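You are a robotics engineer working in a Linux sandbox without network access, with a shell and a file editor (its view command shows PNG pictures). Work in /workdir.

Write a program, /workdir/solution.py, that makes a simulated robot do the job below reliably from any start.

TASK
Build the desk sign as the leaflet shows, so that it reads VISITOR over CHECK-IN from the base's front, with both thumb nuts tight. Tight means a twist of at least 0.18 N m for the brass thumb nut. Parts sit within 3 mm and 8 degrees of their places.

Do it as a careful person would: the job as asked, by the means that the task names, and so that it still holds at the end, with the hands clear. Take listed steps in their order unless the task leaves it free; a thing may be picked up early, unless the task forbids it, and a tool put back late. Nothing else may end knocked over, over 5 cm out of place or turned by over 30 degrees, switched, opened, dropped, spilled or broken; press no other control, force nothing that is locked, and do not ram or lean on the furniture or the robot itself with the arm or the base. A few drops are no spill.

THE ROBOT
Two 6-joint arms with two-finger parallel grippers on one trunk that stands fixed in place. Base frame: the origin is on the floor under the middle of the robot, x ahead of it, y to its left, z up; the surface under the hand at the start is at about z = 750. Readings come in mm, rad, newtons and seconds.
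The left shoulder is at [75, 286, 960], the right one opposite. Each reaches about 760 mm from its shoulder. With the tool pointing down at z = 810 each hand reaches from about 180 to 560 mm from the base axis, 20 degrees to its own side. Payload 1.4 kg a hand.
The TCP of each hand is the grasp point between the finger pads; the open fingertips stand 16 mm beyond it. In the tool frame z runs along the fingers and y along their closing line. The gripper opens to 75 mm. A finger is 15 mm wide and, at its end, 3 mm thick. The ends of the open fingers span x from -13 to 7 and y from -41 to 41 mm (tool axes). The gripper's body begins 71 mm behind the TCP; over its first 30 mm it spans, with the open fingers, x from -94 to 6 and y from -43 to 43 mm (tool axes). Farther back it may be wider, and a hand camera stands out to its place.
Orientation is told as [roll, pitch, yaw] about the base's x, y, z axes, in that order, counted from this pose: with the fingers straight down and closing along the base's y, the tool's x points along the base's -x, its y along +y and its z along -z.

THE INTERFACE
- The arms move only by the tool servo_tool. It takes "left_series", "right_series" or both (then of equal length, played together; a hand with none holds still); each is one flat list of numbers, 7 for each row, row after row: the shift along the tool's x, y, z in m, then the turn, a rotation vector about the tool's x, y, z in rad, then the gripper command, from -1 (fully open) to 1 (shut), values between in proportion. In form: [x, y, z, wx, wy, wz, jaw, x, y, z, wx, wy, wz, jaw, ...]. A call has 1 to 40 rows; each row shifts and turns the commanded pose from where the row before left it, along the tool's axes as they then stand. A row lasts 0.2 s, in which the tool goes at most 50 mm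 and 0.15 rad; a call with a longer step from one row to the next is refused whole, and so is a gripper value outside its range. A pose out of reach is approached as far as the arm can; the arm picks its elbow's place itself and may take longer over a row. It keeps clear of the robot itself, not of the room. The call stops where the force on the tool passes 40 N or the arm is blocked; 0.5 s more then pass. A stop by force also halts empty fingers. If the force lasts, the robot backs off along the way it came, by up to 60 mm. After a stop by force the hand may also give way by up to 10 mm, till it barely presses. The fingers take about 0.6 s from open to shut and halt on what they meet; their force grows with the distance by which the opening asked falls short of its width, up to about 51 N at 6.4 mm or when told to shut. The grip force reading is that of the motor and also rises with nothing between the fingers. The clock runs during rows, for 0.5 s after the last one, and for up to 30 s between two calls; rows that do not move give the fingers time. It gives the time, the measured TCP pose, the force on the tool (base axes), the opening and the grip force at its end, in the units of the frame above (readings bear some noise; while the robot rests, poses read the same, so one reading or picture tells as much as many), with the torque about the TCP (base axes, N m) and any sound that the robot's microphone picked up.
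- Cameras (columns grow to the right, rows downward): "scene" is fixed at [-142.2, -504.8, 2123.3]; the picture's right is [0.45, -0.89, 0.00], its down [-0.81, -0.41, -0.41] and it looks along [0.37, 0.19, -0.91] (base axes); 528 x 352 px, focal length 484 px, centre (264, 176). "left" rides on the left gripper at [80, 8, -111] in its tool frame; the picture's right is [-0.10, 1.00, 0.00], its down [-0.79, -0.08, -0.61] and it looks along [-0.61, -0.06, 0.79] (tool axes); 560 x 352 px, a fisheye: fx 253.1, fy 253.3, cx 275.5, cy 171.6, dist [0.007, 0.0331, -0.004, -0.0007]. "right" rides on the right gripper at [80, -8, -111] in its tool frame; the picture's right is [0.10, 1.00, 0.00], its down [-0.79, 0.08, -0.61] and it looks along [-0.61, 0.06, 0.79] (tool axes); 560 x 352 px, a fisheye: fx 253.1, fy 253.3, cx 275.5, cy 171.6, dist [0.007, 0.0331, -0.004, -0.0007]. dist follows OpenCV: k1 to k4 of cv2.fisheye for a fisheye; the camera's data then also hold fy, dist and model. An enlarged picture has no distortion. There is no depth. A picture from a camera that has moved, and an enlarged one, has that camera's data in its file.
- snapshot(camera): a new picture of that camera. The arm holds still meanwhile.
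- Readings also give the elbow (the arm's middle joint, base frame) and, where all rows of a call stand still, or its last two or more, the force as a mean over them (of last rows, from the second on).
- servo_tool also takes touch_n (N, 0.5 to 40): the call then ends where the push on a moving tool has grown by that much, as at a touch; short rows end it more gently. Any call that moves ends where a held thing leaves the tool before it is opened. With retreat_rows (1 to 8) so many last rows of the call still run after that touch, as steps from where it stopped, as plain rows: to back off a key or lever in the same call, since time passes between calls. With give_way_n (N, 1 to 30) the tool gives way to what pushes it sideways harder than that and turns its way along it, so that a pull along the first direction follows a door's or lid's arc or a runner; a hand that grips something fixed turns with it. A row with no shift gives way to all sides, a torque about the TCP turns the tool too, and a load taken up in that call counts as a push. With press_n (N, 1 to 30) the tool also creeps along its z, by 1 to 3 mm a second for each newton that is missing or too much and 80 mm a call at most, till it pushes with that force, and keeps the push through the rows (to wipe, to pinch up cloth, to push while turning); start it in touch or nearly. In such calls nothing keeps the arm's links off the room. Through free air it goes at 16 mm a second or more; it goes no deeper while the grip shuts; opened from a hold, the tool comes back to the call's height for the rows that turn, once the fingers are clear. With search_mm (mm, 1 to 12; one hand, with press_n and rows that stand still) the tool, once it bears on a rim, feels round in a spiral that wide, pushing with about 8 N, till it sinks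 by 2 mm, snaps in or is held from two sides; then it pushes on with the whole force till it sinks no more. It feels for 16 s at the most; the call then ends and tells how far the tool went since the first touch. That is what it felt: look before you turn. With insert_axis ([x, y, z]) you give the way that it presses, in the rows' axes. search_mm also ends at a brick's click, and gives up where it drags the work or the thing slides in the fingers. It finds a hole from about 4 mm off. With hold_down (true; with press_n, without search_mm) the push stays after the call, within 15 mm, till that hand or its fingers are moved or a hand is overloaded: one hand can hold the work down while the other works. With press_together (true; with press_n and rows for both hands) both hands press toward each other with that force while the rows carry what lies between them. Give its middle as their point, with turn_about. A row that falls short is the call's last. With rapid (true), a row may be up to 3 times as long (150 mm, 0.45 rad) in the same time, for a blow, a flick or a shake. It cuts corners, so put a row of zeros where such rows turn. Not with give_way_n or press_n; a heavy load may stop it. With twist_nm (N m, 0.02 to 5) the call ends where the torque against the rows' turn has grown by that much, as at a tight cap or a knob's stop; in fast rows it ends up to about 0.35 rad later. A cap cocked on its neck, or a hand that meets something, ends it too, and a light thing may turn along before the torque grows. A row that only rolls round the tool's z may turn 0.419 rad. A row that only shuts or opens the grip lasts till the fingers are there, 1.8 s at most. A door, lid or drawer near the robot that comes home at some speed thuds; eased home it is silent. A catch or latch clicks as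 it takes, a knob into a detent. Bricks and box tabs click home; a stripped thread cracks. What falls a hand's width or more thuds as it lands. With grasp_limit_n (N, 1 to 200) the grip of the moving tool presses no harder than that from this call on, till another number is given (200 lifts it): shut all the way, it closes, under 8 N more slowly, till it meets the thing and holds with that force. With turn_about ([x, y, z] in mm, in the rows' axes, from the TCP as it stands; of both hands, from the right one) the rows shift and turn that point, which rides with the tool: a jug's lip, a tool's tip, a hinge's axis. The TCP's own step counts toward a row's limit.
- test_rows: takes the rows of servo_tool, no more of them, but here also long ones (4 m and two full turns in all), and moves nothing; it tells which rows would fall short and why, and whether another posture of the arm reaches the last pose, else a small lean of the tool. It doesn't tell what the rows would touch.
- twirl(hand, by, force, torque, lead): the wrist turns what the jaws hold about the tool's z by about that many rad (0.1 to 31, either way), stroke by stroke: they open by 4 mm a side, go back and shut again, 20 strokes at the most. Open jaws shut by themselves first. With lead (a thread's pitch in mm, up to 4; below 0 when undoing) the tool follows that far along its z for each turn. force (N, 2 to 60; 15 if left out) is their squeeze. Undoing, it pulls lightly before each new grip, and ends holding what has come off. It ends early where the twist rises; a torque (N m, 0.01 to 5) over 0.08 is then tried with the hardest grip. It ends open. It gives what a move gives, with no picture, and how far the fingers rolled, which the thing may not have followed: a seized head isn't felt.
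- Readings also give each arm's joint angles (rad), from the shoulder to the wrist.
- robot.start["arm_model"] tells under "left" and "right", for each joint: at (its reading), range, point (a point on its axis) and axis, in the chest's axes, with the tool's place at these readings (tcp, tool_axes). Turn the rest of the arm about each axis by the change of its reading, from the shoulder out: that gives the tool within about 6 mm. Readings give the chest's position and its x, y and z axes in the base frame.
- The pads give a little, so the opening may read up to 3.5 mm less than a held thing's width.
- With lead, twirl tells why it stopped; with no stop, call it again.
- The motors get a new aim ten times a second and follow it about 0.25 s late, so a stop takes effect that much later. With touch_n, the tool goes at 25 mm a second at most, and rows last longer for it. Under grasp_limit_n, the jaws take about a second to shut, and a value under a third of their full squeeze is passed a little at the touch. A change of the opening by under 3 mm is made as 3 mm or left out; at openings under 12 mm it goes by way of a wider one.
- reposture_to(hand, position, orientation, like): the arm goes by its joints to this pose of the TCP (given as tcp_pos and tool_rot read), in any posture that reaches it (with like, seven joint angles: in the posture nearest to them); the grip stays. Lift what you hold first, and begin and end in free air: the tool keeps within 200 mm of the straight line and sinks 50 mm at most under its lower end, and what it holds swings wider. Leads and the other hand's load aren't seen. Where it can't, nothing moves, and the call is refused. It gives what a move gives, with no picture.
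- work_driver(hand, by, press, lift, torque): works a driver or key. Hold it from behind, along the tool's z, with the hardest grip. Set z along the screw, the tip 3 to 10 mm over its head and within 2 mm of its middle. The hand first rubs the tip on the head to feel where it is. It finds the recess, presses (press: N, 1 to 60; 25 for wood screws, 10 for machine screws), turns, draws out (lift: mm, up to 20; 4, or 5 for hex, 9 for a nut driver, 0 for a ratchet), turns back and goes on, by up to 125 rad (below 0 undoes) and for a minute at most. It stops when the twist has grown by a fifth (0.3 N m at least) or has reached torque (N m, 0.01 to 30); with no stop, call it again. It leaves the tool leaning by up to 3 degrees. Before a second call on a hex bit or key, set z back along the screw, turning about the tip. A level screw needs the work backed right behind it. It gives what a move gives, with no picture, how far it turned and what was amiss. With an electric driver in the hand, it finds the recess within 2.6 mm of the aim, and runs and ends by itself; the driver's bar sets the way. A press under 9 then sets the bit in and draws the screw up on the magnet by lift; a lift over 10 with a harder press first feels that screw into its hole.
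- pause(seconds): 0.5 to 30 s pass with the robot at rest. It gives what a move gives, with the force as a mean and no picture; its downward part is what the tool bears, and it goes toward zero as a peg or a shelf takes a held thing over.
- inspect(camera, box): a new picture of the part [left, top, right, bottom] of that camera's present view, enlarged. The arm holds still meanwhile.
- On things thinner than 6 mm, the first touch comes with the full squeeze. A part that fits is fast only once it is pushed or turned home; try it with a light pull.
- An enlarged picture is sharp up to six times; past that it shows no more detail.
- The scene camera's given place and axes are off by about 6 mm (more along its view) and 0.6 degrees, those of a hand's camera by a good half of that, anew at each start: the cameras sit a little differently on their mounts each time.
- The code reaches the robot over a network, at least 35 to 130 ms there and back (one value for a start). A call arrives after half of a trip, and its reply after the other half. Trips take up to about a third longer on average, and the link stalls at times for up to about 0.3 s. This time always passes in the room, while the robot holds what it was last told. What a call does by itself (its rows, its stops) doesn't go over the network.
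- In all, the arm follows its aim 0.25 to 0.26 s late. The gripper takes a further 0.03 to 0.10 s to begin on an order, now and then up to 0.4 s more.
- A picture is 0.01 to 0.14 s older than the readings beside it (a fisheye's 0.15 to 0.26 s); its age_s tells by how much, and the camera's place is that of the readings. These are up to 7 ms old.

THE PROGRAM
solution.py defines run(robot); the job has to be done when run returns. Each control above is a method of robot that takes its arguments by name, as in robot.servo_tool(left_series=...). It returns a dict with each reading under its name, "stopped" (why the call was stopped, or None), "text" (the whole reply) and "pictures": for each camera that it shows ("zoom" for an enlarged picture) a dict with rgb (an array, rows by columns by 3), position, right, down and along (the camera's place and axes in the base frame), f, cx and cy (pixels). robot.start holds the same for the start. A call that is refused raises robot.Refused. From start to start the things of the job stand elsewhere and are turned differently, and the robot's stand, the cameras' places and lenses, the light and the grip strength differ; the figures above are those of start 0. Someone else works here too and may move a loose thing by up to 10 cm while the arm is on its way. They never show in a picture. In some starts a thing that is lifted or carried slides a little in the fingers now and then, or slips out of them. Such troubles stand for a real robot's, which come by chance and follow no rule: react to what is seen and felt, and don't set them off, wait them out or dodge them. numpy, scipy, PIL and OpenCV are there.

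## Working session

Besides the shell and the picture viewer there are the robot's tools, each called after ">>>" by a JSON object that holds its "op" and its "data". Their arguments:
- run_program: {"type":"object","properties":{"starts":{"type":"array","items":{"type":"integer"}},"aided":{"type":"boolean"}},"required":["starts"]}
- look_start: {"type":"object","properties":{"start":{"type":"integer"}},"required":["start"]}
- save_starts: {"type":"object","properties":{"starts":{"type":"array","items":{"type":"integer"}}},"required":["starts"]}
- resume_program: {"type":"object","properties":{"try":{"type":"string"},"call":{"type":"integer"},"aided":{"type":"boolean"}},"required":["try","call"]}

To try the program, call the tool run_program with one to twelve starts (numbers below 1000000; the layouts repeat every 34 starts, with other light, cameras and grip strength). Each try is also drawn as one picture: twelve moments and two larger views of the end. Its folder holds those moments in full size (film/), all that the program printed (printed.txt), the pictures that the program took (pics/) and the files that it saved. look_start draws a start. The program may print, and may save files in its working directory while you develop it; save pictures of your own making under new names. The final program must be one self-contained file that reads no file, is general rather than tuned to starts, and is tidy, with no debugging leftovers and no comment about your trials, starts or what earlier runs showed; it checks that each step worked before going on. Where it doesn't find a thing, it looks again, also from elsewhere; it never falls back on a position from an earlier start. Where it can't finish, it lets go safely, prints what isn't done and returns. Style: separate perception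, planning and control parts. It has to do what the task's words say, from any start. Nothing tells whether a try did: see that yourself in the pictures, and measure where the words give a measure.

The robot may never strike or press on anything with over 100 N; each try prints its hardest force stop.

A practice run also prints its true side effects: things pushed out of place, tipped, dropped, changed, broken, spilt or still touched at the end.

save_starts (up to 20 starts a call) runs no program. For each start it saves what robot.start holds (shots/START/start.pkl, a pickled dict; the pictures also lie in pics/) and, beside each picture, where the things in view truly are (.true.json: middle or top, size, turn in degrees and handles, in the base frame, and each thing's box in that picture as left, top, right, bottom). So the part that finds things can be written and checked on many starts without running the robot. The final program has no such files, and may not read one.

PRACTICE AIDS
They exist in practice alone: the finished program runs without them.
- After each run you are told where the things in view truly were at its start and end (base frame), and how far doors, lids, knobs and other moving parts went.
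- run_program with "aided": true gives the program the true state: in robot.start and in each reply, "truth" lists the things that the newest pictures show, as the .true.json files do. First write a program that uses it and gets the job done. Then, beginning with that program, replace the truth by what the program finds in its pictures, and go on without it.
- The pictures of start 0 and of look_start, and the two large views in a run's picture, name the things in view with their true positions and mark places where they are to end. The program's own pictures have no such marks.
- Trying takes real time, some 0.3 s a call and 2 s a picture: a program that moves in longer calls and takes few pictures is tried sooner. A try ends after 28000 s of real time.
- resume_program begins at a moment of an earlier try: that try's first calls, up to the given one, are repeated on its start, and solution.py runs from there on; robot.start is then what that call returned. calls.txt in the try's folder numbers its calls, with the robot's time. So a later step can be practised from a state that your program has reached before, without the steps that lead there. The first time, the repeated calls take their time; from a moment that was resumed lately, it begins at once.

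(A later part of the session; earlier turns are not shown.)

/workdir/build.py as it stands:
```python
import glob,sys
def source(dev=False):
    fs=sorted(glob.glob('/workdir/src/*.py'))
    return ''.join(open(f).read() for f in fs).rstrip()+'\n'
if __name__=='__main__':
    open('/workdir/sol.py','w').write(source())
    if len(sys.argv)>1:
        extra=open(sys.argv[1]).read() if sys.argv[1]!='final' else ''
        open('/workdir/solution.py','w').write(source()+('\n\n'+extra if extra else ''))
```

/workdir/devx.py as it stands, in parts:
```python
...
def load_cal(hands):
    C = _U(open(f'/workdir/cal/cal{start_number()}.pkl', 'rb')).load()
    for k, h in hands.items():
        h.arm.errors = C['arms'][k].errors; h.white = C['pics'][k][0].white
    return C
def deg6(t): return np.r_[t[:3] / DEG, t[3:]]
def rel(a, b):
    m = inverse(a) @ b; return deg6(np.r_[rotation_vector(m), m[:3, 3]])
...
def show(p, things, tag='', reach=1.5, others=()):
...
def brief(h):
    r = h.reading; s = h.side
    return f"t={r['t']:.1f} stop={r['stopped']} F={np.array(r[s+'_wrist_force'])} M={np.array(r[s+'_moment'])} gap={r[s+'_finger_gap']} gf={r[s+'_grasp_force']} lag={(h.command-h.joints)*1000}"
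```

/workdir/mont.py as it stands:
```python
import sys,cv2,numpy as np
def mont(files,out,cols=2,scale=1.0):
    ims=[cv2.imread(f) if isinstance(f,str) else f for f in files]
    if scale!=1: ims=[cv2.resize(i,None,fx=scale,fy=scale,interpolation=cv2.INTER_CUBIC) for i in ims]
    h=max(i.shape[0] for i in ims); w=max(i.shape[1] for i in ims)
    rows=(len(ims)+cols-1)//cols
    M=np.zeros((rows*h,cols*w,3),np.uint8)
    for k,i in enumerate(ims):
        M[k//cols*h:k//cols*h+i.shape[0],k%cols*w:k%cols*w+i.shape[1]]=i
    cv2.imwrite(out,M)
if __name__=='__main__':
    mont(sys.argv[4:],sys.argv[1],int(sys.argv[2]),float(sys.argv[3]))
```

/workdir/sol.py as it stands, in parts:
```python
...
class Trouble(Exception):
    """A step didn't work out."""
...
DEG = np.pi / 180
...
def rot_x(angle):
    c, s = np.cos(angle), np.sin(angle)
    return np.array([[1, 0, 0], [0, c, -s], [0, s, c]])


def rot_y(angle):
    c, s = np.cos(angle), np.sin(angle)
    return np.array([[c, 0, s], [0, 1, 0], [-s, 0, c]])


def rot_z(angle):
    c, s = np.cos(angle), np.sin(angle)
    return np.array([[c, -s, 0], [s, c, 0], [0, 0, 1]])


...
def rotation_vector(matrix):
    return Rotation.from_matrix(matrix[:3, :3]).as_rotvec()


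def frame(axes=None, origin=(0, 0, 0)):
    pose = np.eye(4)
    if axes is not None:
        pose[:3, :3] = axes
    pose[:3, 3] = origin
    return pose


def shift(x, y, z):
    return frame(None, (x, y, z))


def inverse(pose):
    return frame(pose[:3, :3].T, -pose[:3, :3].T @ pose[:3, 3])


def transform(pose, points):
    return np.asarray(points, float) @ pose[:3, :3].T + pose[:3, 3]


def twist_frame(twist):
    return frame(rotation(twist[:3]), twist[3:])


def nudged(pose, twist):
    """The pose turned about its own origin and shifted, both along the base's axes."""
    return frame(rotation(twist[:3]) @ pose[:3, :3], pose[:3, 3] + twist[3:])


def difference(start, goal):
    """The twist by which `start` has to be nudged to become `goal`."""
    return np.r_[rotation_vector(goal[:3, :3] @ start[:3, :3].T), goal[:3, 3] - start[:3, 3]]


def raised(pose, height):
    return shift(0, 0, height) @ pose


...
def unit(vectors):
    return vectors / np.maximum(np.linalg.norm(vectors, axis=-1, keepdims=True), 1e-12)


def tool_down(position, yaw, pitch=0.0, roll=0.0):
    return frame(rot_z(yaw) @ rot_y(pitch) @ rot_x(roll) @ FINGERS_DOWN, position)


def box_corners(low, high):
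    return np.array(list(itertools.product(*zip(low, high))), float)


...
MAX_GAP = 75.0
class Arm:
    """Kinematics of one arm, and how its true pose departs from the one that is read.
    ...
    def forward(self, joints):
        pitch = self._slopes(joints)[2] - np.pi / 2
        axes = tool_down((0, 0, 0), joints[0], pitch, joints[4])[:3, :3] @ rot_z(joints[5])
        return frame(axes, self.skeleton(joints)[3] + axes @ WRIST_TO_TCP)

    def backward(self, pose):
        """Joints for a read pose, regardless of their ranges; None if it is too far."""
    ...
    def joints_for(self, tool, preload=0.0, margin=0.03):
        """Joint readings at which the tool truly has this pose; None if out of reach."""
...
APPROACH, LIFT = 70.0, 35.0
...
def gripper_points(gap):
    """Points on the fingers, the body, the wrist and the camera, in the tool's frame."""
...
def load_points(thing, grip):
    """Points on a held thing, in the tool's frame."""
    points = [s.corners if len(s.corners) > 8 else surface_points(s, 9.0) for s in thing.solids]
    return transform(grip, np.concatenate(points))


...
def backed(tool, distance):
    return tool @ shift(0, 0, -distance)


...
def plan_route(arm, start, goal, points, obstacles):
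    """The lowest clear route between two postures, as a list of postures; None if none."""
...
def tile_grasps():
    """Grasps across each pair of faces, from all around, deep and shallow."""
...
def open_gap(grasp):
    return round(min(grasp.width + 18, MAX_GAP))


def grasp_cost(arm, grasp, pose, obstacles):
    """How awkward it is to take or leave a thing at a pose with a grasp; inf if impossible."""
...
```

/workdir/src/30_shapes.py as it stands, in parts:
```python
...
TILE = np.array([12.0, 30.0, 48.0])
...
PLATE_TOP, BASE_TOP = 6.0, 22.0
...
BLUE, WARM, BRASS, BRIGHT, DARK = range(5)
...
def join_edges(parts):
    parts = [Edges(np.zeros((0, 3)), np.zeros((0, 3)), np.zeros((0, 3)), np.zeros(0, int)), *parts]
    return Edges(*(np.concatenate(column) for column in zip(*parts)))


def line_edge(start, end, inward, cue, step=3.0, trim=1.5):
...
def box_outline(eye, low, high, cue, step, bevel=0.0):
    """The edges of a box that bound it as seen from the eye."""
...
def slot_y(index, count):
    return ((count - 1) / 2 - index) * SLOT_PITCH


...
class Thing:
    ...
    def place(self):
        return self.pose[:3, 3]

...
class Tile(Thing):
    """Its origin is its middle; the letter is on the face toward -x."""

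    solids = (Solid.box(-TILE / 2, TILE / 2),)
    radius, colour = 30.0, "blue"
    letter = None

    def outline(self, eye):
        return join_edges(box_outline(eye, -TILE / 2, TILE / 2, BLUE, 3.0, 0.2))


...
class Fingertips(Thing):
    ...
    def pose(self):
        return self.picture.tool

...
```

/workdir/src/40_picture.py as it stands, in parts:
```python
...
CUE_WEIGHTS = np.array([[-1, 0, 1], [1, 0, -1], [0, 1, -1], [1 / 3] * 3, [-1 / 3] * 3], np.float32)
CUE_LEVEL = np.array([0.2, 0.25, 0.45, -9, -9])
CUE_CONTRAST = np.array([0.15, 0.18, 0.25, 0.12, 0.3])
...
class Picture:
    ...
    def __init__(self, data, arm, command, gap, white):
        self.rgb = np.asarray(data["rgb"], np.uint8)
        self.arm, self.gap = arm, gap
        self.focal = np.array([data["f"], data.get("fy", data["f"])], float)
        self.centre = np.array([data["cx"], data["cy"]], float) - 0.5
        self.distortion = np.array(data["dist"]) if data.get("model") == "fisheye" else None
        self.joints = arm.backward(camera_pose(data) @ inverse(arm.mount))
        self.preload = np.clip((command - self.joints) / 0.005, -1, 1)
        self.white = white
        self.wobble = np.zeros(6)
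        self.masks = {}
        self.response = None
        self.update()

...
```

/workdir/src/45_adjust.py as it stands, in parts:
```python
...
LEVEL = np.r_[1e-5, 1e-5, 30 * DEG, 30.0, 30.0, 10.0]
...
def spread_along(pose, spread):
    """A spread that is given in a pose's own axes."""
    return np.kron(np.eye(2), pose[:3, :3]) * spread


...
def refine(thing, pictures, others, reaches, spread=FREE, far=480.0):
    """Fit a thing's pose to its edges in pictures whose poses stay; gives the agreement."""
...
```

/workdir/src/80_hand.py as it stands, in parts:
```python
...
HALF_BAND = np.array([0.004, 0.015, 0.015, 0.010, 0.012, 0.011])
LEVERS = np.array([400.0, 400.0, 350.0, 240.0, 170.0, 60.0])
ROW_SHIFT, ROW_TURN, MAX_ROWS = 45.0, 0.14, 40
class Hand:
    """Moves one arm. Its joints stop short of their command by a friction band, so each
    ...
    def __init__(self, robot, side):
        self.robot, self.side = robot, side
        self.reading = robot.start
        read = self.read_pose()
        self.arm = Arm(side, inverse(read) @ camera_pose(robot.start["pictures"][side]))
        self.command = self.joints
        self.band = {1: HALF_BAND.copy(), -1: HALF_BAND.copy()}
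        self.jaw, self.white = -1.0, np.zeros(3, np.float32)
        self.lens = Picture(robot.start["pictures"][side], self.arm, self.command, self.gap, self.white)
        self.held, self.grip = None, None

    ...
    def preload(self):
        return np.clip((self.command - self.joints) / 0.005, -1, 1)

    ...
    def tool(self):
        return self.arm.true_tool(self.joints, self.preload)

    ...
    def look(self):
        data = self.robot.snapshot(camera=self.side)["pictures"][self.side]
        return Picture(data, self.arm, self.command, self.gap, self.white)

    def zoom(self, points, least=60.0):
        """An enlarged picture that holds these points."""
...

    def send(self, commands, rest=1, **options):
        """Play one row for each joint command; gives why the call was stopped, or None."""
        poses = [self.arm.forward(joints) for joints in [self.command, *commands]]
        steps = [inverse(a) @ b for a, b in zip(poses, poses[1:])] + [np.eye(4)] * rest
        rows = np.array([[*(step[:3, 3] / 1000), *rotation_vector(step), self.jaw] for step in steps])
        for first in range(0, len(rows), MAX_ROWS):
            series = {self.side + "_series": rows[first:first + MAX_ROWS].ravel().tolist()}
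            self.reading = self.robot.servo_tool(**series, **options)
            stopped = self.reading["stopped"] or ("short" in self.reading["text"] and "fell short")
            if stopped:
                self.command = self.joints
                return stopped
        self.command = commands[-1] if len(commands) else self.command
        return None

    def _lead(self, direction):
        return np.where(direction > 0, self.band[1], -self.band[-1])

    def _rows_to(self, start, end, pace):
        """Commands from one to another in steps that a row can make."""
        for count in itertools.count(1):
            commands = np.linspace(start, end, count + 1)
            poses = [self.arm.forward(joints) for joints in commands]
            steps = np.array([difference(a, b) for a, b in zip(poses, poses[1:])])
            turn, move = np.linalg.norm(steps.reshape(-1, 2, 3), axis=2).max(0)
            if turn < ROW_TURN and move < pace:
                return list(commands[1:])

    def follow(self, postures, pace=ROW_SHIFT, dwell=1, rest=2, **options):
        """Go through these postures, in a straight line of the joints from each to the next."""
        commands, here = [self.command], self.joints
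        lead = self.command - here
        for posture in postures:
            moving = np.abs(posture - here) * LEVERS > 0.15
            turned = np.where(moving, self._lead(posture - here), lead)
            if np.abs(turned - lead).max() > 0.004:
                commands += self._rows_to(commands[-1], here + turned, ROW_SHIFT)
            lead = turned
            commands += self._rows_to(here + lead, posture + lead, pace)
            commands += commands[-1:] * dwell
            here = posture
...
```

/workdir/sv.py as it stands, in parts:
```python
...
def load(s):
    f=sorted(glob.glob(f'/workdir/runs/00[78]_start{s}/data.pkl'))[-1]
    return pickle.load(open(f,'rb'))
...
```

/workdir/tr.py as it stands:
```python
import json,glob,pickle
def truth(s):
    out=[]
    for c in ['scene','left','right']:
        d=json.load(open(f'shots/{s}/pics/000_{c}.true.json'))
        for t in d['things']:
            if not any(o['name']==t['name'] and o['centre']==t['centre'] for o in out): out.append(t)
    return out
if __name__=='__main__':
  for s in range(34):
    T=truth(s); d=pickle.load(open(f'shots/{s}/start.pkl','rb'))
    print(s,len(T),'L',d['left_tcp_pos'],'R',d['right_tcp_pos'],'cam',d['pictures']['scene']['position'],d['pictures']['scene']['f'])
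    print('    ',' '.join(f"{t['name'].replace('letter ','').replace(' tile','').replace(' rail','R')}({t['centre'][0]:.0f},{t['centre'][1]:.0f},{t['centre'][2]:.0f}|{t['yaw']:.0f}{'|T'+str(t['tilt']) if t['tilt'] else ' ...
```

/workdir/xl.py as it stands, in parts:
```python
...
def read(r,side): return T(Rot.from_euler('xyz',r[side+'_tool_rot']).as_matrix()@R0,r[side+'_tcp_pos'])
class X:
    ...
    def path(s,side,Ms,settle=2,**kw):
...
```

```bash
cd /workdir && grep -v '^left_\|^right_\|^chest\|^t:' runs/009_start0/printed.txt | cut -c1-230 | head -75
```

```text
SLOT 0 direct 2.650742945793999 [ 146.08 -602.98  774.  ] [ 31.3  -31.3   85.99   0.    -9.86  11.75]
  travel 1 2.9 [-0.27  0.4  -0.73  3.63 -1.49 -0.82]
  look 0.9175464869922664 [-0.   -0.    0.19 -0.98 -3.93  0.11]
  down [ 0.1   0.27 -0.53  2.25 -1.3  -0.34] t=13.4 stop=None F=[-0.4  3.8  1.7] M=[ 0.03  0.06 -0.06] gap=29.8 gf=0.0 lag=[ -6.06  14.65 -18.98 -12.25  11.03  -6.67]
  trim 0.7735712868910518 [-0.26 -0.11 -0.07  0.64  0.38  0.02] t=14.4 stop=None F=[-1.   4.2  2.7] M=[0.   0.06 0.05] gap=29.8 gf=0.1 lag=[ -5.45  14.81 -19.93  -0.89  10.53  13.34]
  shut [-0.3   0.01  0.21  0.08  1.25  0.42] t=15.9 stop=None F=[-1.4  4.9  1.4] M=[-0.01  0.13  0.02] gap=12.4 gf=50.8 lag=[ -4.27  12.66 -15.24  -3.48   7.91   9.56]
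  lift t=17.9 stop=None F=[-1.2  0.4 -3.4] M=[-0.03 -0.09  0.1 ] gap=12.4 gf=51.3 lag=[  3.78 -17.83 -16.62  13.25 -16.71  10.05]
  in hand 0.84 [-0.57 -1.01  0.44 -0.04 -1.47  1.74]
  travel 3 9.3 [-0.02  0.7   0.39  3.69  2.   -1.  ]
  in hand 0.63 [-0.65 -0.83  0.73 -0.03 -1.51  1.71]
  base 0.86 [ 0.   -0.    0.07  0.5   0.62  1.57] TILE ERR [-0.8   0.54  0.   -2.05 -4.54 -3.6 ]
  low t=29.9 stop=None F=[0.  0.1 2.4] M=[-0.15  0.02  0.05] gap=12.2 gf=50.7 lag=[  7.09  12.82  13.31 -21.23  19.28  13.27]
  in hand 0.33 [-0.77 -0.81  0.53 -0.04 -1.24  2.23]
  base 0.76 [ 0.    0.   -0.07 -1.13 -0.6  -0.71] TILE ERR [-0.86  1.18 -0.49 -3.26 -3.01 -1.43]
  trim 1.185789679799359 t=34.9 stop=None F=[ 3.3 -0.3 -1.1] M=[-0.08 -0.05  0.02] gap=12.2 gf=50.4 lag=[ -1.92 -19.44  11.56 -11.85  17.52  14.09]
  in hand 0.36 [-0.72 -0.89  0.68 -0.04 -1.3   2.24]
  base 0.77 [-0.   -0.   -0.19 -0.05 -0.41 -0.  ] TILE ERR [ 0.   -0.3   0.55  0.08  0.71  0.37]
  trim 1.1973625387632878 t=39.9 stop=None F=[ 4.4  0.4 -1. ] M=[0.06 0.05 0.09] gap=12.2 gf=51.0 lag=[ -2.2  -16.24  10.14 -13.45 -10.39   9.18]
  in hand 0.43 [-0.59 -0.81  0.67 -0.02 -1.3   1.77]
  base 0.71 [ 0.    0.    0.05 -0.29  0.62  0.41] TILE ERR [ 0.41  0.37 -0.14  0.13  0.12  0.16]
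  trim 0.8258074758660086 t=44.9 stop=None F=[-0.5 -0.6 -4.5] M=[ 0.12 -0.04  0.07] gap=12.2 gf=51.5 lag=[ -1.63 -16.25 -20.17  12.86 -14.28   7.91]
  in hand 0.27 [-0.61 -0.72  0.67 -0.01 -1.24  1.79]
  base 0.76 [ 0.    0.    0.02  0.29 -0.28  0.08] TILE ERR [-0.04 -0.04  0.06 -0.36  0.84  0.28]
  push -3.8584426336251454 t=47.6 stop=stopped in row 7 (right hand): the force on the tool changed by as much as was asked; the commanded pose now lies on the row's line, as far along as the tool got F=[ 0.4 -0.6  1.9] M=[-0.16 -
right joints allow a turn about the tool's z of: [3.316, -0.873]
stopped in row 7 (right hand): the force on the tool changed by as much as was asked; the commanded pose now lies on the row's line, as far along as the tool got
  in hand 0.2 [-0.58 -0.81  0.66 -0.04 -1.28  1.78]
  base 0.78 [ 0.   -0.   -0.13  0.01 -0.49 -0.12] TILE ERR [-0.1   0.03 -0.05 -1.3   0.33  6.55]
  away t=51.4 stop=None F=[ 0.6  1.6 -3.4] M=[-0.09 -0.05 -0.07] gap=30.2 gf=0.1 lag=[ -7.73 -13.12 -17.51  12.08  21.67 -15.29]
SLOT 1 search 1.8043849986108844 [ 504.42 -490.69  774.  ] [-23.51 -23.51 -87.75   0.     9.86  17.07]
  travel 2 4.0 [-0.23  0.01 -0.5   0.58 -0.03 -4.21]
  look 0.9286407299498289 [ 0.   -0.   -1.11 -0.01 -2.74 -0.28]
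  down [-0.36  0.12  0.17 -0.15  1.43 -3.9 ] t=62.0 stop=None F=[-6.4  3.4  0.9] M=[ 0.02  0.05 -0.09] gap=30.2 gf=0.0 lag=[ -4.51  22.85 -24.1  -10.89  10.7   -9.64]
  trim 0.5130705775667662 [ 0.07 -0.23  0.29 -0.26 -0.24  0.36] t=65.1 stop=None F=[0.7 0.8 2.5] M=[ 0.08 -0.01 -0.01] gap=30.2 gf=0.0 lag=[ -6.54  24.6    4.76  -4.03 -13.77  -8.83]
  shut [ 0.19 -0.23  0.29 -0.3  -0.77  0.74] t=66.3 stop=None F=[-2.6  1.3  3.7] M=[ 0.09 -0.01  0.04] gap=12.4 gf=51.2 lag=[ -5.83  23.58   5.39  -4.64 -12.43  -8.51]
  lift t=68.1 stop=None F=[-1.   1.1 -3.4] M=[ 0.05 -0.13  0.  ] gap=12.4 gf=50.9 lag=[ -5.95 -26.84 -16.16   4.35  -9.3   -9.43]
  in hand 0.87 [0.52 0.46 1.   1.42 1.95 1.25]
  travel 3 6.2 [-0.7   0.29  0.91  1.41  3.7   2.69]
  in hand 0.46 [ 0.6  -0.12  0.78  1.55  1.83  1.23]
  base 0.88 [ 0.    0.    0.16  0.49  0.68 -0.15] TILE ERR [ 0.32 -1.6  -0.83  3.33  1.02 -2.93]
  low t=77.2 stop=None F=[ 1.1 -0.8  2.9] M=[-0.06  0.07 -0.04] gap=12.4 gf=51.3 lag=[  2.72  18.03   2.26   2.55  17.25 -18.62]
  in hand 0.69 [ 0.72 -0.35  1.04  1.48  1.78  3.2 ]
  base 0.79 [ 0.   -0.   -0.01 -0.01 -0.3  -0.09] TILE ERR [ 0.14 -0.87 -0.03  2.   -1.49 -0.2 ]
  trim 1.1902848092753553 t=82.3 stop=None F=[ 4.2  0.6 -1. ] M=[-0.1   0.04 -0.05] gap=12.4 gf=50.5 lag=[  0.33 -15.84   6.79 -11.28  14.8   -9.6 ]
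  in hand 0.65 [ 0.51 -0.2   1.08  1.51  1.52  3.82]
  base 0.79 [-0.   -0.   -0.03 -0.66  0.31  0.04] TILE ERR [ 0.2  -0.04 -0.08 -1.22 -1.02 -0.01]
  search -1.3055239836161263 t=100.2 stop=None F=[-5.9 -2.5 11. ] M=[-0.24 -0.06 -0.01] gap=12.4 gf=51.1 lag=[  2.05  13.6  -61.39 104.88  -4.5   -7.25]
right joints allow a turn about the tool's z of: [3.491, -0.873]
the right tool went since the first touch: [0.5, 2.4, 0.1]
  in hand 0.53 [ 0.82 -0.5   1.27  1.39  1.75  1.24]
  base 0.82 [ 0.    0.    0.12 -0.12  0.7  -0.16] TILE ERR [-2.16  3.74  0.15 -5.95 -4.84  6.61]
  away t=103.9 stop=None F=[ 0.   1.4 -3.7] M=[-0.08 -0.04 -0.07] gap=30.4 gf=0.1 lag=[  1.17 -21.26 -96.82  90.3   12.94  -3.48]
SLOT 2 search2 2.0158042359565704 [ 427.43 -605.    778.36] [ 23.51 -23.51  87.75   0.    -9.86  17.07]
  travel 2 4.2 [-0.04 -0.03  0.37  3.41 -9.78 16.6 ]
  look 0.7159664384394977 [ 0.   -0.    0.36 -2.02 -6.33 -0.12]
  down [-0.11  0.1   0.02  4.75 -8.97 11.75] t=114.8 stop=None F=[-5.6  5.6  3.9] M=[-0.03  0.12 -0.1 ] gap=30.4 gf=0.3 lag=[  5.05  17.44 -76.76  51.81   8.18   4.12]
  trim 9.45646022461828 [-0.46 -0.03  0.39  7.05 -1.85  6.05] t=119.6 stop=None F=[-0.1 -0.9 -2.3] M=[ 0.09 -0.03  0.06] gap=30.4 gf=0.1 lag=[ 21.72 -24.76 -80.89  87.78 -24.71  21.11]
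  shut [-0.42 -0.44  0.52  6.09 -1.47  6.37] t=120.8 stop=None F=[-0.3  0.3 -0.6] M=[ 0.04 -0.03  0.1 ] gap=12.2 gf=51.0 lag=[ 20.89 -25.05 -81.4   92.52 -18.49  19.68]
  lift t=122.5 stop=None F=[ 1.7 -1.3 -2.9] M=[ 0.   -0.08  0.07] gap=12.0 gf=50.9 lag=[ 21.9  -27.37 -82.94  95.65 -18.96  21.36]
  in hand 0.74 [-0.74 -0.26  0.27 -1.36  0.59  9.36]
  travel 3 9.4 [-0.75  0.68 -0.54 10.78  9.1  17.52]
  in hand 0.43 [-0.93 -0.06  0.71 -1.37  0.34  9.5 ]
  base 0.74 [ 0.    0.    0.06  2.2  -0.79 -0.15] TILE ERR [ -0.81   0.59   1.29 -10.86  -0.3  -20.59]
  low t=133.0 stop=None F=[-6.5  0.9  8.8] M=[-0.12 -0.03  0.03] gap=12.0 gf=50.3 lag=[ -0.16  11.46 -64.46  35.99  -9.8   -1.51]
  in hand 0.08 [-0.73 -0.26  0.3  -1.25  0.65  9.36]
  base 0.76 [ 0.   -0.   -0.44 -0.25 -0.01 -0.95] TILE ERR [ 1.69 -0.   -1.94 -0.39  1.79 -4.4 ]
  trim 4.289218283509652 t=138.0 stop=None F=[ 4.1 -0.6 -1.6] M=[-0.11  0.08 -0.07] gap=12.0 gf=50.8 lag=[  9.58 -40.46 -59.83  87.48  15.91  -8.68]
  in hand 0.46 [-0.69  0.04  0.68 -1.34  1.02  9.67]
  base 0.85 [ 0.   -0.    0.21 -1.23 -0.4   1.21] TILE ERR [-0.07 -1.21  0.19  1.89 -0.34 -3.75]
  search -1.834467960159941 t=155.9 stop=None F=[-6.3 -1.2 11.4] M=[-0.23 -0.06 -0.02] gap=12.0 gf=51.4 lag=[  32.18  -22.22 -116.32  177.5   -30.91   27.5 ]
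right joints allow a turn about the tool's z of: [3.665, -0.524]
the right tool went since the first touch: [0.5, 2.0, 0.1]
  in hand 0.43 [-0.82 -0.16  0.93 -1.38  0.54  9.19]
  base 0.82 [ 0.   -0.    0.2  -0.38  0.44 -0.65] TILE ERR [ 3.01 -5.05  1.35  5.23  2.34  5.39]
  away t=159.5 stop=None F=[ 0.8  4.7 -4.9] M=[-0.05 -0.01  0.01] gap=30.0 gf=0.1 lag=[  27.91  -58.53 -150.33  145.51  -43.14   51.53]
```

View /workdir/runs/009_start0/film.png

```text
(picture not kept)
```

```bash
cd /workdir && cat > t2.py <<'EOF'
from off import *
def jac(arm,q):
    p=arm.forward(q); return np.array([difference(p,arm.forward(q+d))/1e-5 for d in np.eye(6)*1e-5]).T
ALL=[]
for s in range(23):
    d=sv.load(s); X=[];Y=[]
    for side,c,r in d['log']:
        arm=Arm(side,np.eye(4)); q=arm.backward(xl.read(r,side)); J=jac(arm,q)
        w=np.r_[r[side+'_moment'],np.array(r[side+'_wrist_force'])/1000]
        X.append(arm.backward(c)-q); Y.append(J.T@w)
    X=np.array(X);Y=np.array(Y); ALL.append((X,Y))
    if s<6: print(s,-(X*Y).sum(0)/(X*X).sum(0))
X=np.concatenate([a[0] for a in ALL]);Y=np.concatenate([a[1] for a in ALL])
K=np.linalg.lstsq(np.c_[X,np.ones(len(X))],Y,rcond=None)[0]; print(K.T); print((Y-np.c_[X,np.ones(len(X))]@K).std(0),Y.std(0))
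EOF
NB=1 python t2.py; python - <<'EOF'
import sys; sys.path.insert(0,'/workdir')
from mont import mont
import cv2
mont([cv2.imread(f'/workdir/runs/009_start0/dbg_{i:03d}.png') for i in (2,3,7,8,12,13)],'/workdir/v/a.png',3,.85)
EOF
```

```text
0 [ 31.15 -35.5  106.02  28.65   1.93   7.27]
1 [ 26.28 -39.27 106.91  26.29   4.38   5.91]
2 [ 12.06 -24.59  81.18 -18.97   3.31   6.85]
3 [ 15.4  -28.78 103.25  15.45   3.93   3.74]
4 [ 22.31 -30.87 118.17  28.4    2.97   6.28]
5 [  6.77 -37.   104.77  17.39   1.96   4.79]
[[-19.08  -1.67   1.2    2.34   2.3    7.02  -0.04]
 [ -2.02   4.78 -33.14  -2.8   -5.59  -3.2    0.15]
 [ -3.62  52.38 -60.14 -11.    -9.99  -3.88   0.18]
 [ -0.23  49.32 -29.59  -8.57  -7.6   -2.79   0.17]
 [-15.65  -3.19  -2.51  -1.15  -6.5   -0.32  -0.01]
 [ -3.09  -1.68  -1.85  -2.7   -5.46  -7.42   0.02]]
[0.35 0.33 0.61 0.42 0.14 0.21] [0.38 0.7  1.91 1.35 0.17 0.24]
```

View /workdir/v/a.png

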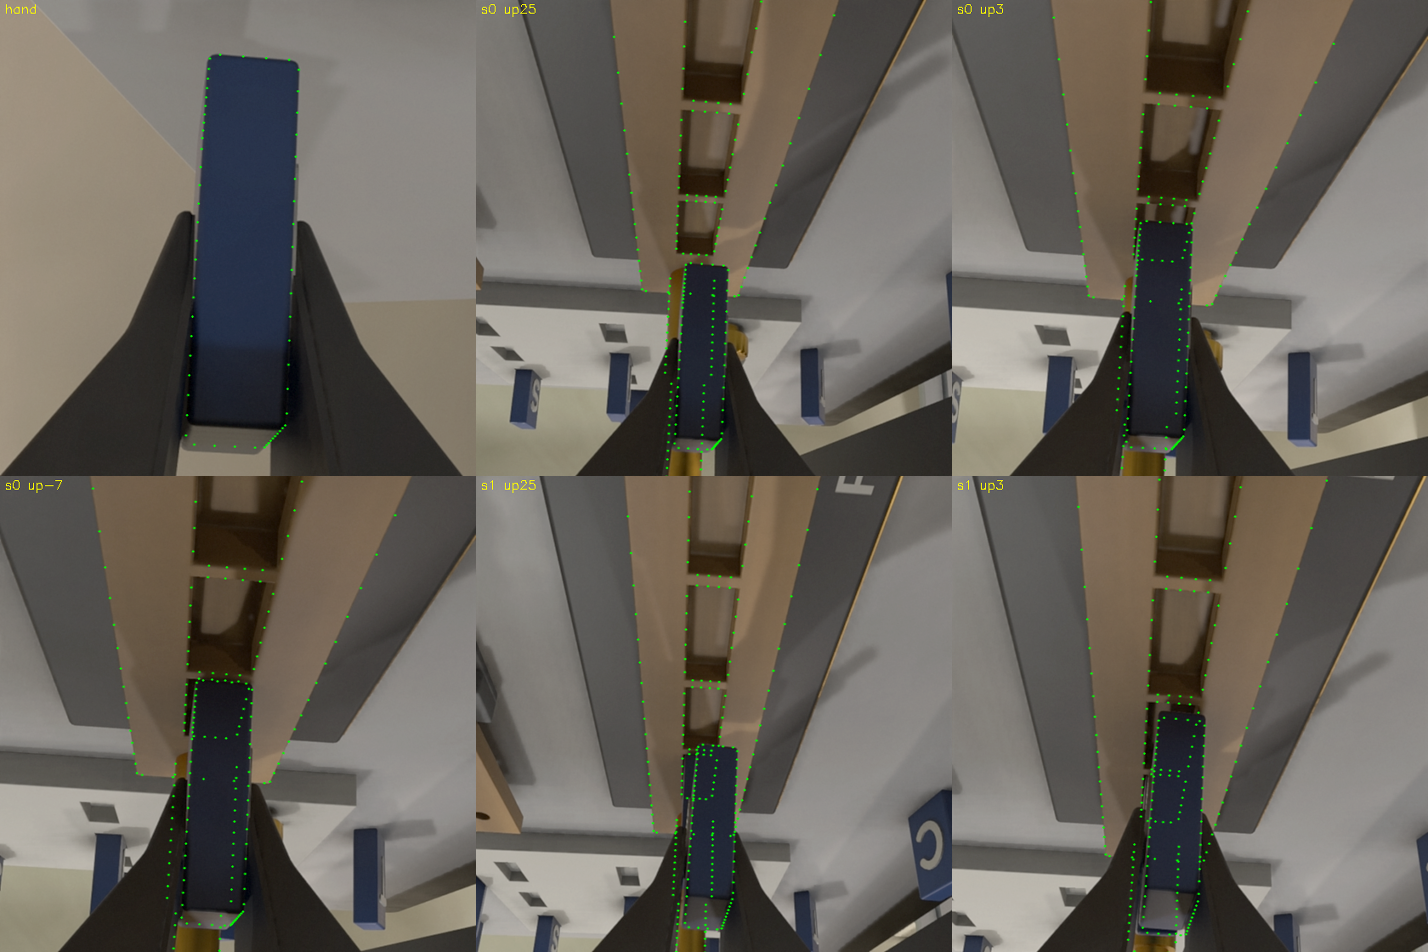

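```bash
cd /workdir && python - <<'EOF'
p='src/80_hand.py'; s=open(p).read()
a=s.index('    def send(')
s=s[:a]+'''    def send(self, commands, rest=1, **options):
        """Play one row for each joint command; gives why the call was stopped, or None."""
        poses = [self.arm.forward(joints) for joints in [self.command, *commands]]
        steps = [inverse(a) @ b for a, b in zip(poses, poses[1:])] + [np.eye(4)] * rest
        rows = np.array([[*(step[:3, 3] / 1000), *rotation_vector(step), self.jaw] for step in steps])
        for first in range(0, len(rows), MAX_ROWS):
            series = {self.side + "_series": rows[first:first + MAX_ROWS].ravel().tolist()}
            self.reading = self.robot.servo_tool(**series, **options)
            stopped = self.reading["stopped"] or ("short" in self.reading["text"] and "fell short")
            if stopped or "press_n" in options:
                self.command, self.anchored = self.joints, np.zeros(6)
                return stopped
        self.command = commands[-1] if len(commands) else self.command
        return None

    def _rows_to(self, start, end, pace):
        """Commands from one to another in steps that a row can make."""
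        for count in itertools.count(1):
            commands = np.linspace(start, end, count + 1)
            poses = [self.arm.forward(joints) for joints in commands]
            steps = np.array([difference(a, b) for a, b in zip(poses, poses[1:])])
            turn, move = np.linalg.norm(steps.reshape(-1, 2, 3), axis=2).max(0)
            if turn < ROW_TURN and move < pace:
                return list(commands[1:])

    def follow(self, postures, pace=ROW_SHIFT, dwell=1, rest=2, free=True, **options):
        """Go through these postures, in a straight line of the joints from each to the next.

        In free air the joints come to rest a band short of the command; that tells where
        the command is, and how wide the bands are."""
        commands, here = [self.command], self.joints
        lead, run = self.command - here, np.zeros(6)
        for posture in postures:
            step = posture - here
            moving = np.abs(step) * LEVERS > 0.2
            turned = np.where(moving, np.sign(step) * self.band, lead)
            if np.abs(turned - lead).max() > 0.004:
                commands += self._rows_to(commands[-1], here + turned, ROW_SHIFT)
            commands += self._rows_to(here + turned, posture + turned, pace)
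            commands += commands[-1:] * dwell
            run = np.where(moving & (run * step < 0), step, run + step)
            here, lead = posture, turned
        before = self.joints
        stopped = self.send(commands[1:], max(rest - dwell, 0), **options)
        if free and not stopped:
            way = np.sign(lead)
            slid = (np.abs(run) > 0.015) | ((self.joints - before) * way * LEVERS > 0.4)
            short = (self.command - self.joints) * way - self.band
            self.band = self.band + 0.15 * np.clip(short, -0.01, 0.01) * (self.anchored == -way)
            self.anchored = np.where(slid, way, 0)
            strain = np.clip(self.command - self.joints, -self.band, self.band)
            self.command = self.joints + np.where(slid, way * self.band, strain)
        return stopped

    def posture_for(self, tool):
        """The joints for a true pose, with the backlash of the way there."""
        joints = self.arm.joints_for(tool, self.preload, 0.0)
        if joints is None:
            raise Trouble("a pose is out of reach")
        moving = np.abs(joints - self.joints) > 0.001
        preload = np.where(moving, np.sign(joints - self.joints), self.preload)
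        better = self.arm.joints_for(tool, preload, 0.0)
        return joints if better is None else better

    def line(self, *goals, pace=15.0, **options):
        """Go through true poses in straight lines."""
        postures = []
        for start, goal in zip([self.tool, *goals], goals):
            twist = difference(start, goal)
            count = int(max(np.linalg.norm(twist[3:]) / 14, np.linalg.norm(twist[:3]) / 0.1)) + 1
            postures += [self.posture_for(nudged(start, twist * (k + 1) / count)) for k in range(count)]
        return self.follow(postures, pace, dwell=0, **options)

    def trim(self, goal, within=1.0, tries=3):
        """Bring the tool to a true pose near by; gives the error left."""
        for attempt in range(tries + 1):
            twist = difference(self.tool, goal)
            error = max(np.linalg.norm(twist[3:]), 60 * np.linalg.norm(twist[:3]))
            if error < within or attempt == tries:
                return error
            posture = self.posture_for(goal)
            miss = np.abs(posture - self.joints) * LEVERS
            self.follow([np.where(miss > min(0.5 * within, 0.5 * miss.max()), posture, self.joints)], dwell=0)

    def relax(self):
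        """Take the push out of the joints."""
        self.send(self._rows_to(self.command, self.joints, ROW_SHIFT), rest=0)
        self.anchored = np.zeros(6)

    def set_gap(self, gap, **options):
        self.jaw = float(np.clip(1 - 2 * gap / MAX_GAP, -1, 1))
        self.send([], rest=2, **options)
'''
s=s.replace("        self.band = {1: HALF_BAND.copy(), -1: HALF_BAND.copy()}\n","        self.band, self.anchored = HALF_BAND.copy(), np.zeros(6)\n")
s=s.replace("np.clip((self.command - self.joints) / 0.005, -1, 1)","np.clip((self.command - self.joints) / 0.003, -1, 1)")
open(p,'w').write(s)
p='src/40_picture.py'; s=open(p).read()
s=s.replace("CUE_LEVEL = np.array([0.2,","CUE_LEVEL = np.array([0.1,").replace("(command - self.joints) / 0.005","(command - self.joints) / 0.003")
open(p,'w').write(s)
p='src/30_shapes.py'; s=open(p).read()
s=s.replace('''    letter = None

    def outline(self, eye):
        return join_edges(box_outline(eye, -TILE / 2, TILE / 2, BLUE, 3.0, 0.2))
''','''    letter, held = None, False

    def outline(self, eye):
        parts = box_outline(eye, -TILE / 2, TILE / 2, BLUE, 2.0 if self.held else 3.0, 0.2)
        if self.held and np.all(np.abs(eye[1:]) > TILE[1:] / 2):
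            corner = np.r_[0, np.sign(eye[1:]) * (TILE[1:] / 2 - 0.2)]
            lower = 1 + np.argmin(self.pose[2, 1:3] * np.sign(eye[1:]))
            inward = -corner * (np.arange(3) != lower)
            parts.append(line_edge(corner - (6, 0, 0), corner + (6, 0, 0), unit(inward), DARK, 1.5))
        return join_edges(parts)
''')
open(p,'w').write(s)
EOF
cat > e1.py <<'EOF'
exec(open('/workdir/devx.py').read())
def run(robot):
    H = {k: Hand(robot, k) for k in ('left', 'right')}; C = load_cal(H); h = H['right']
    base = C['base']; things = [base, *C['rails'], *C['tiles'], *C['nuts'], *C['trays'], C['leaflet'], C['stand']]
    H['left'].follow([H['left'].arm.backward(tool_down((200, 520, 985), 55 * DEG))])
    G = tile_grasps(); done = []; rng = np.random.default_rng(1); stats = []
    def travel(tool):
        pts = gripper_points(round(h.gap))
        if h.held: pts = np.r_[pts, load_points(h.held, h.grip)]
        t0 = time.time(); route = plan_route(h.arm, h.joints, h.posture_for(tool), pts, [t for t in things if t is not h.held])
        h.follow(route); print('  travel', len(route), round(time.time() - t0, 1), rel(tool, h.tool))
    for slot in (1, 2, 6):
        # pose of the tile whose low corner is at (x, y, z) from the slot's corner; x, y toward the middle
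        def target(x, y, z, sx=-1, tilt=1.):
            corner = np.array([sx * (6.6 - x), slot_y(slot, 8) + 15.6 - y, BASE_TOP + z])
            return base.pose @ frame(rot_y(sx * 8 * DEG * tilt) @ rot_x(-4 * DEG * tilt), corner) @ shift(-sx * 6, -15, 24)
        goal = target(.6, .6, -7); best = (np.inf,)
        for flip in (np.eye(4), frame(rot_z(np.pi))):
            gs = [(g, grasp_cost(h.arm, g, goal @ flip, things)) for g in G if g.width == 12 and (goal @ flip @ g.tool)[1, 0] < 0]
            for t in C['tiles']:
                if t in done or t.place[1] > base.place[1] - 200: continue
                for g, c in gs:
                    if np.isfinite(c): best = min(best, (c + grasp_cost(h.arm, g, t.pose, [x for x in things if x is not t]), t, g, flip), key=lambda b: b[0])
        c, tile, g, flip = best; others = [x for x in things if x is not tile]
        print('SLOT', slot, c, tile.place, 'tilt', np.arccos(-g.tool[2, 2]) / DEG, g.tool[:3, 3])
        h.jaw = 1 - 2 * open_gap(g) / 75
        travel(backed(tile.pose @ g.tool, APPROACH))
        p = h.look(); old = tile.pose
        fit = refine(tile, [p], others, (6, 3, 2), np.r_[LEVEL[:5], .5]); print('  look', fit, deg6(difference(old, tile.pose)))
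        h.line(tile.pose @ g.tool); print('  down', rel(tile.pose @ g.tool, h.tool))
        print('  trim', h.trim(tile.pose @ g.tool, 1.2), rel(tile.pose @ g.tool, h.tool))
        h.set_gap(0)
        grip = inverse(h.tool) @ tile.pose; nominal = inverse(g.tool)
        d = rel(nominal, grip); h.held = tile; tile.held = True; h.grip = nominal @ twist_frame(np.r_[d[0] * DEG, 0, 0, 0, d[4], d[5]])
        h.line(raised(h.tool, LIFT))
        def in_hand(p, s=1.0):
            tile.pose = p.tool @ h.grip
            fit = refine(tile, [p], [], (3, 2, 1), spread_along(p.tool, np.r_[.5 * DEG, 1 * DEG * s, .5 * DEG, s, .5, s]))
            new = inverse(p.tool) @ tile.pose; return new, f'hand {fit:.2f} {rel(nominal, new)}'
        tile.pose = h.tool @ h.grip; p = h.zoom(transform(tile.pose, tile.solids[0].corners)); h.grip, txt = in_hand(p); print(' ', txt); show(p, [tile], 'hand')
        travel(target(4, 5, 50) @ flip @ inverse(h.grip))
        def measure(want, tag):
            pts = np.r_[transform(h.tool @ h.grip, tile.solids[0].corners), transform(base.pose, box_corners((-24, slot_y(slot, 8) - 60, 22), (24, slot_y(slot, 8) + 16, 22)))]
            p = h.zoom(pts); grip, txt = in_hand(p); old = base.pose
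            fit = refine(base, [p], [tile, *done], (4, 2, 1), np.r_[1e-5, 1e-5, 1 * DEG, 3, 3, 1.])
            m = inverse(base.pose) @ tile.pose @ inverse(flip); c = transform(m, (-6, 15, -24)); c = np.array([c[0] + 6.6, slot_y(slot, 8) + 15.6 - c[1], c[2] - BASE_TOP])
            print(f'  {tag} {txt} base {fit:.2f}', deg6(difference(old, base.pose))[3:], 'corner', c, 'rot', rel(want, tile.pose @ inverse(flip))[:3]); show(p, [tile, base], f's{slot} {tag}')
            return flip @ inverse(inverse(h.tool) @ tile.pose), c
        back, c = measure(target(4, 5, 50), 'high')
        for trial in range(6):
            h.line(target(4, 4.5, 5) @ back, pace=8)
            back, c = measure(target(4, 4.5, 5), 'low ')
            ex, ey = rng.choice([-1.5, 0, 1.5], 2) * (trial % 5 > 0); over = (3, 5)[trial % 2]
            at = lambda x, y, z: target(x + ex, y + ey, z) @ back
            z0 = h.tool[2, 3]
            stop = h.line(at(4, 4.5, -2.5), at(-over, -over, -5), at(-over, -over, -10), pace=1.5, free=False)
            depth = c[2] + h.tool[2, 3] - z0; print('  TRY', ex, ey, over, 'depth', round(depth, 1), brief(h)); stats.append(round(depth, 1))
            measure(target(0, 0, -7), 'end ')
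            h.relax()
            if trial < 5: h.line(raised(h.tool, 22), pace=6)
        h.set_gap(open_gap(g)); h.held = None; tile.held = False; tile.pose = target(.6, .6, -7, tilt=0); done.append(tile)
        h.line(backed(h.tool, APPROACH)); print('  band', h.band * 1000)
        p = h.look(); show(p, [base, *done], 'after')
    print(stats)
EOF
python build.py e1.py
```

```text
(no output)
```

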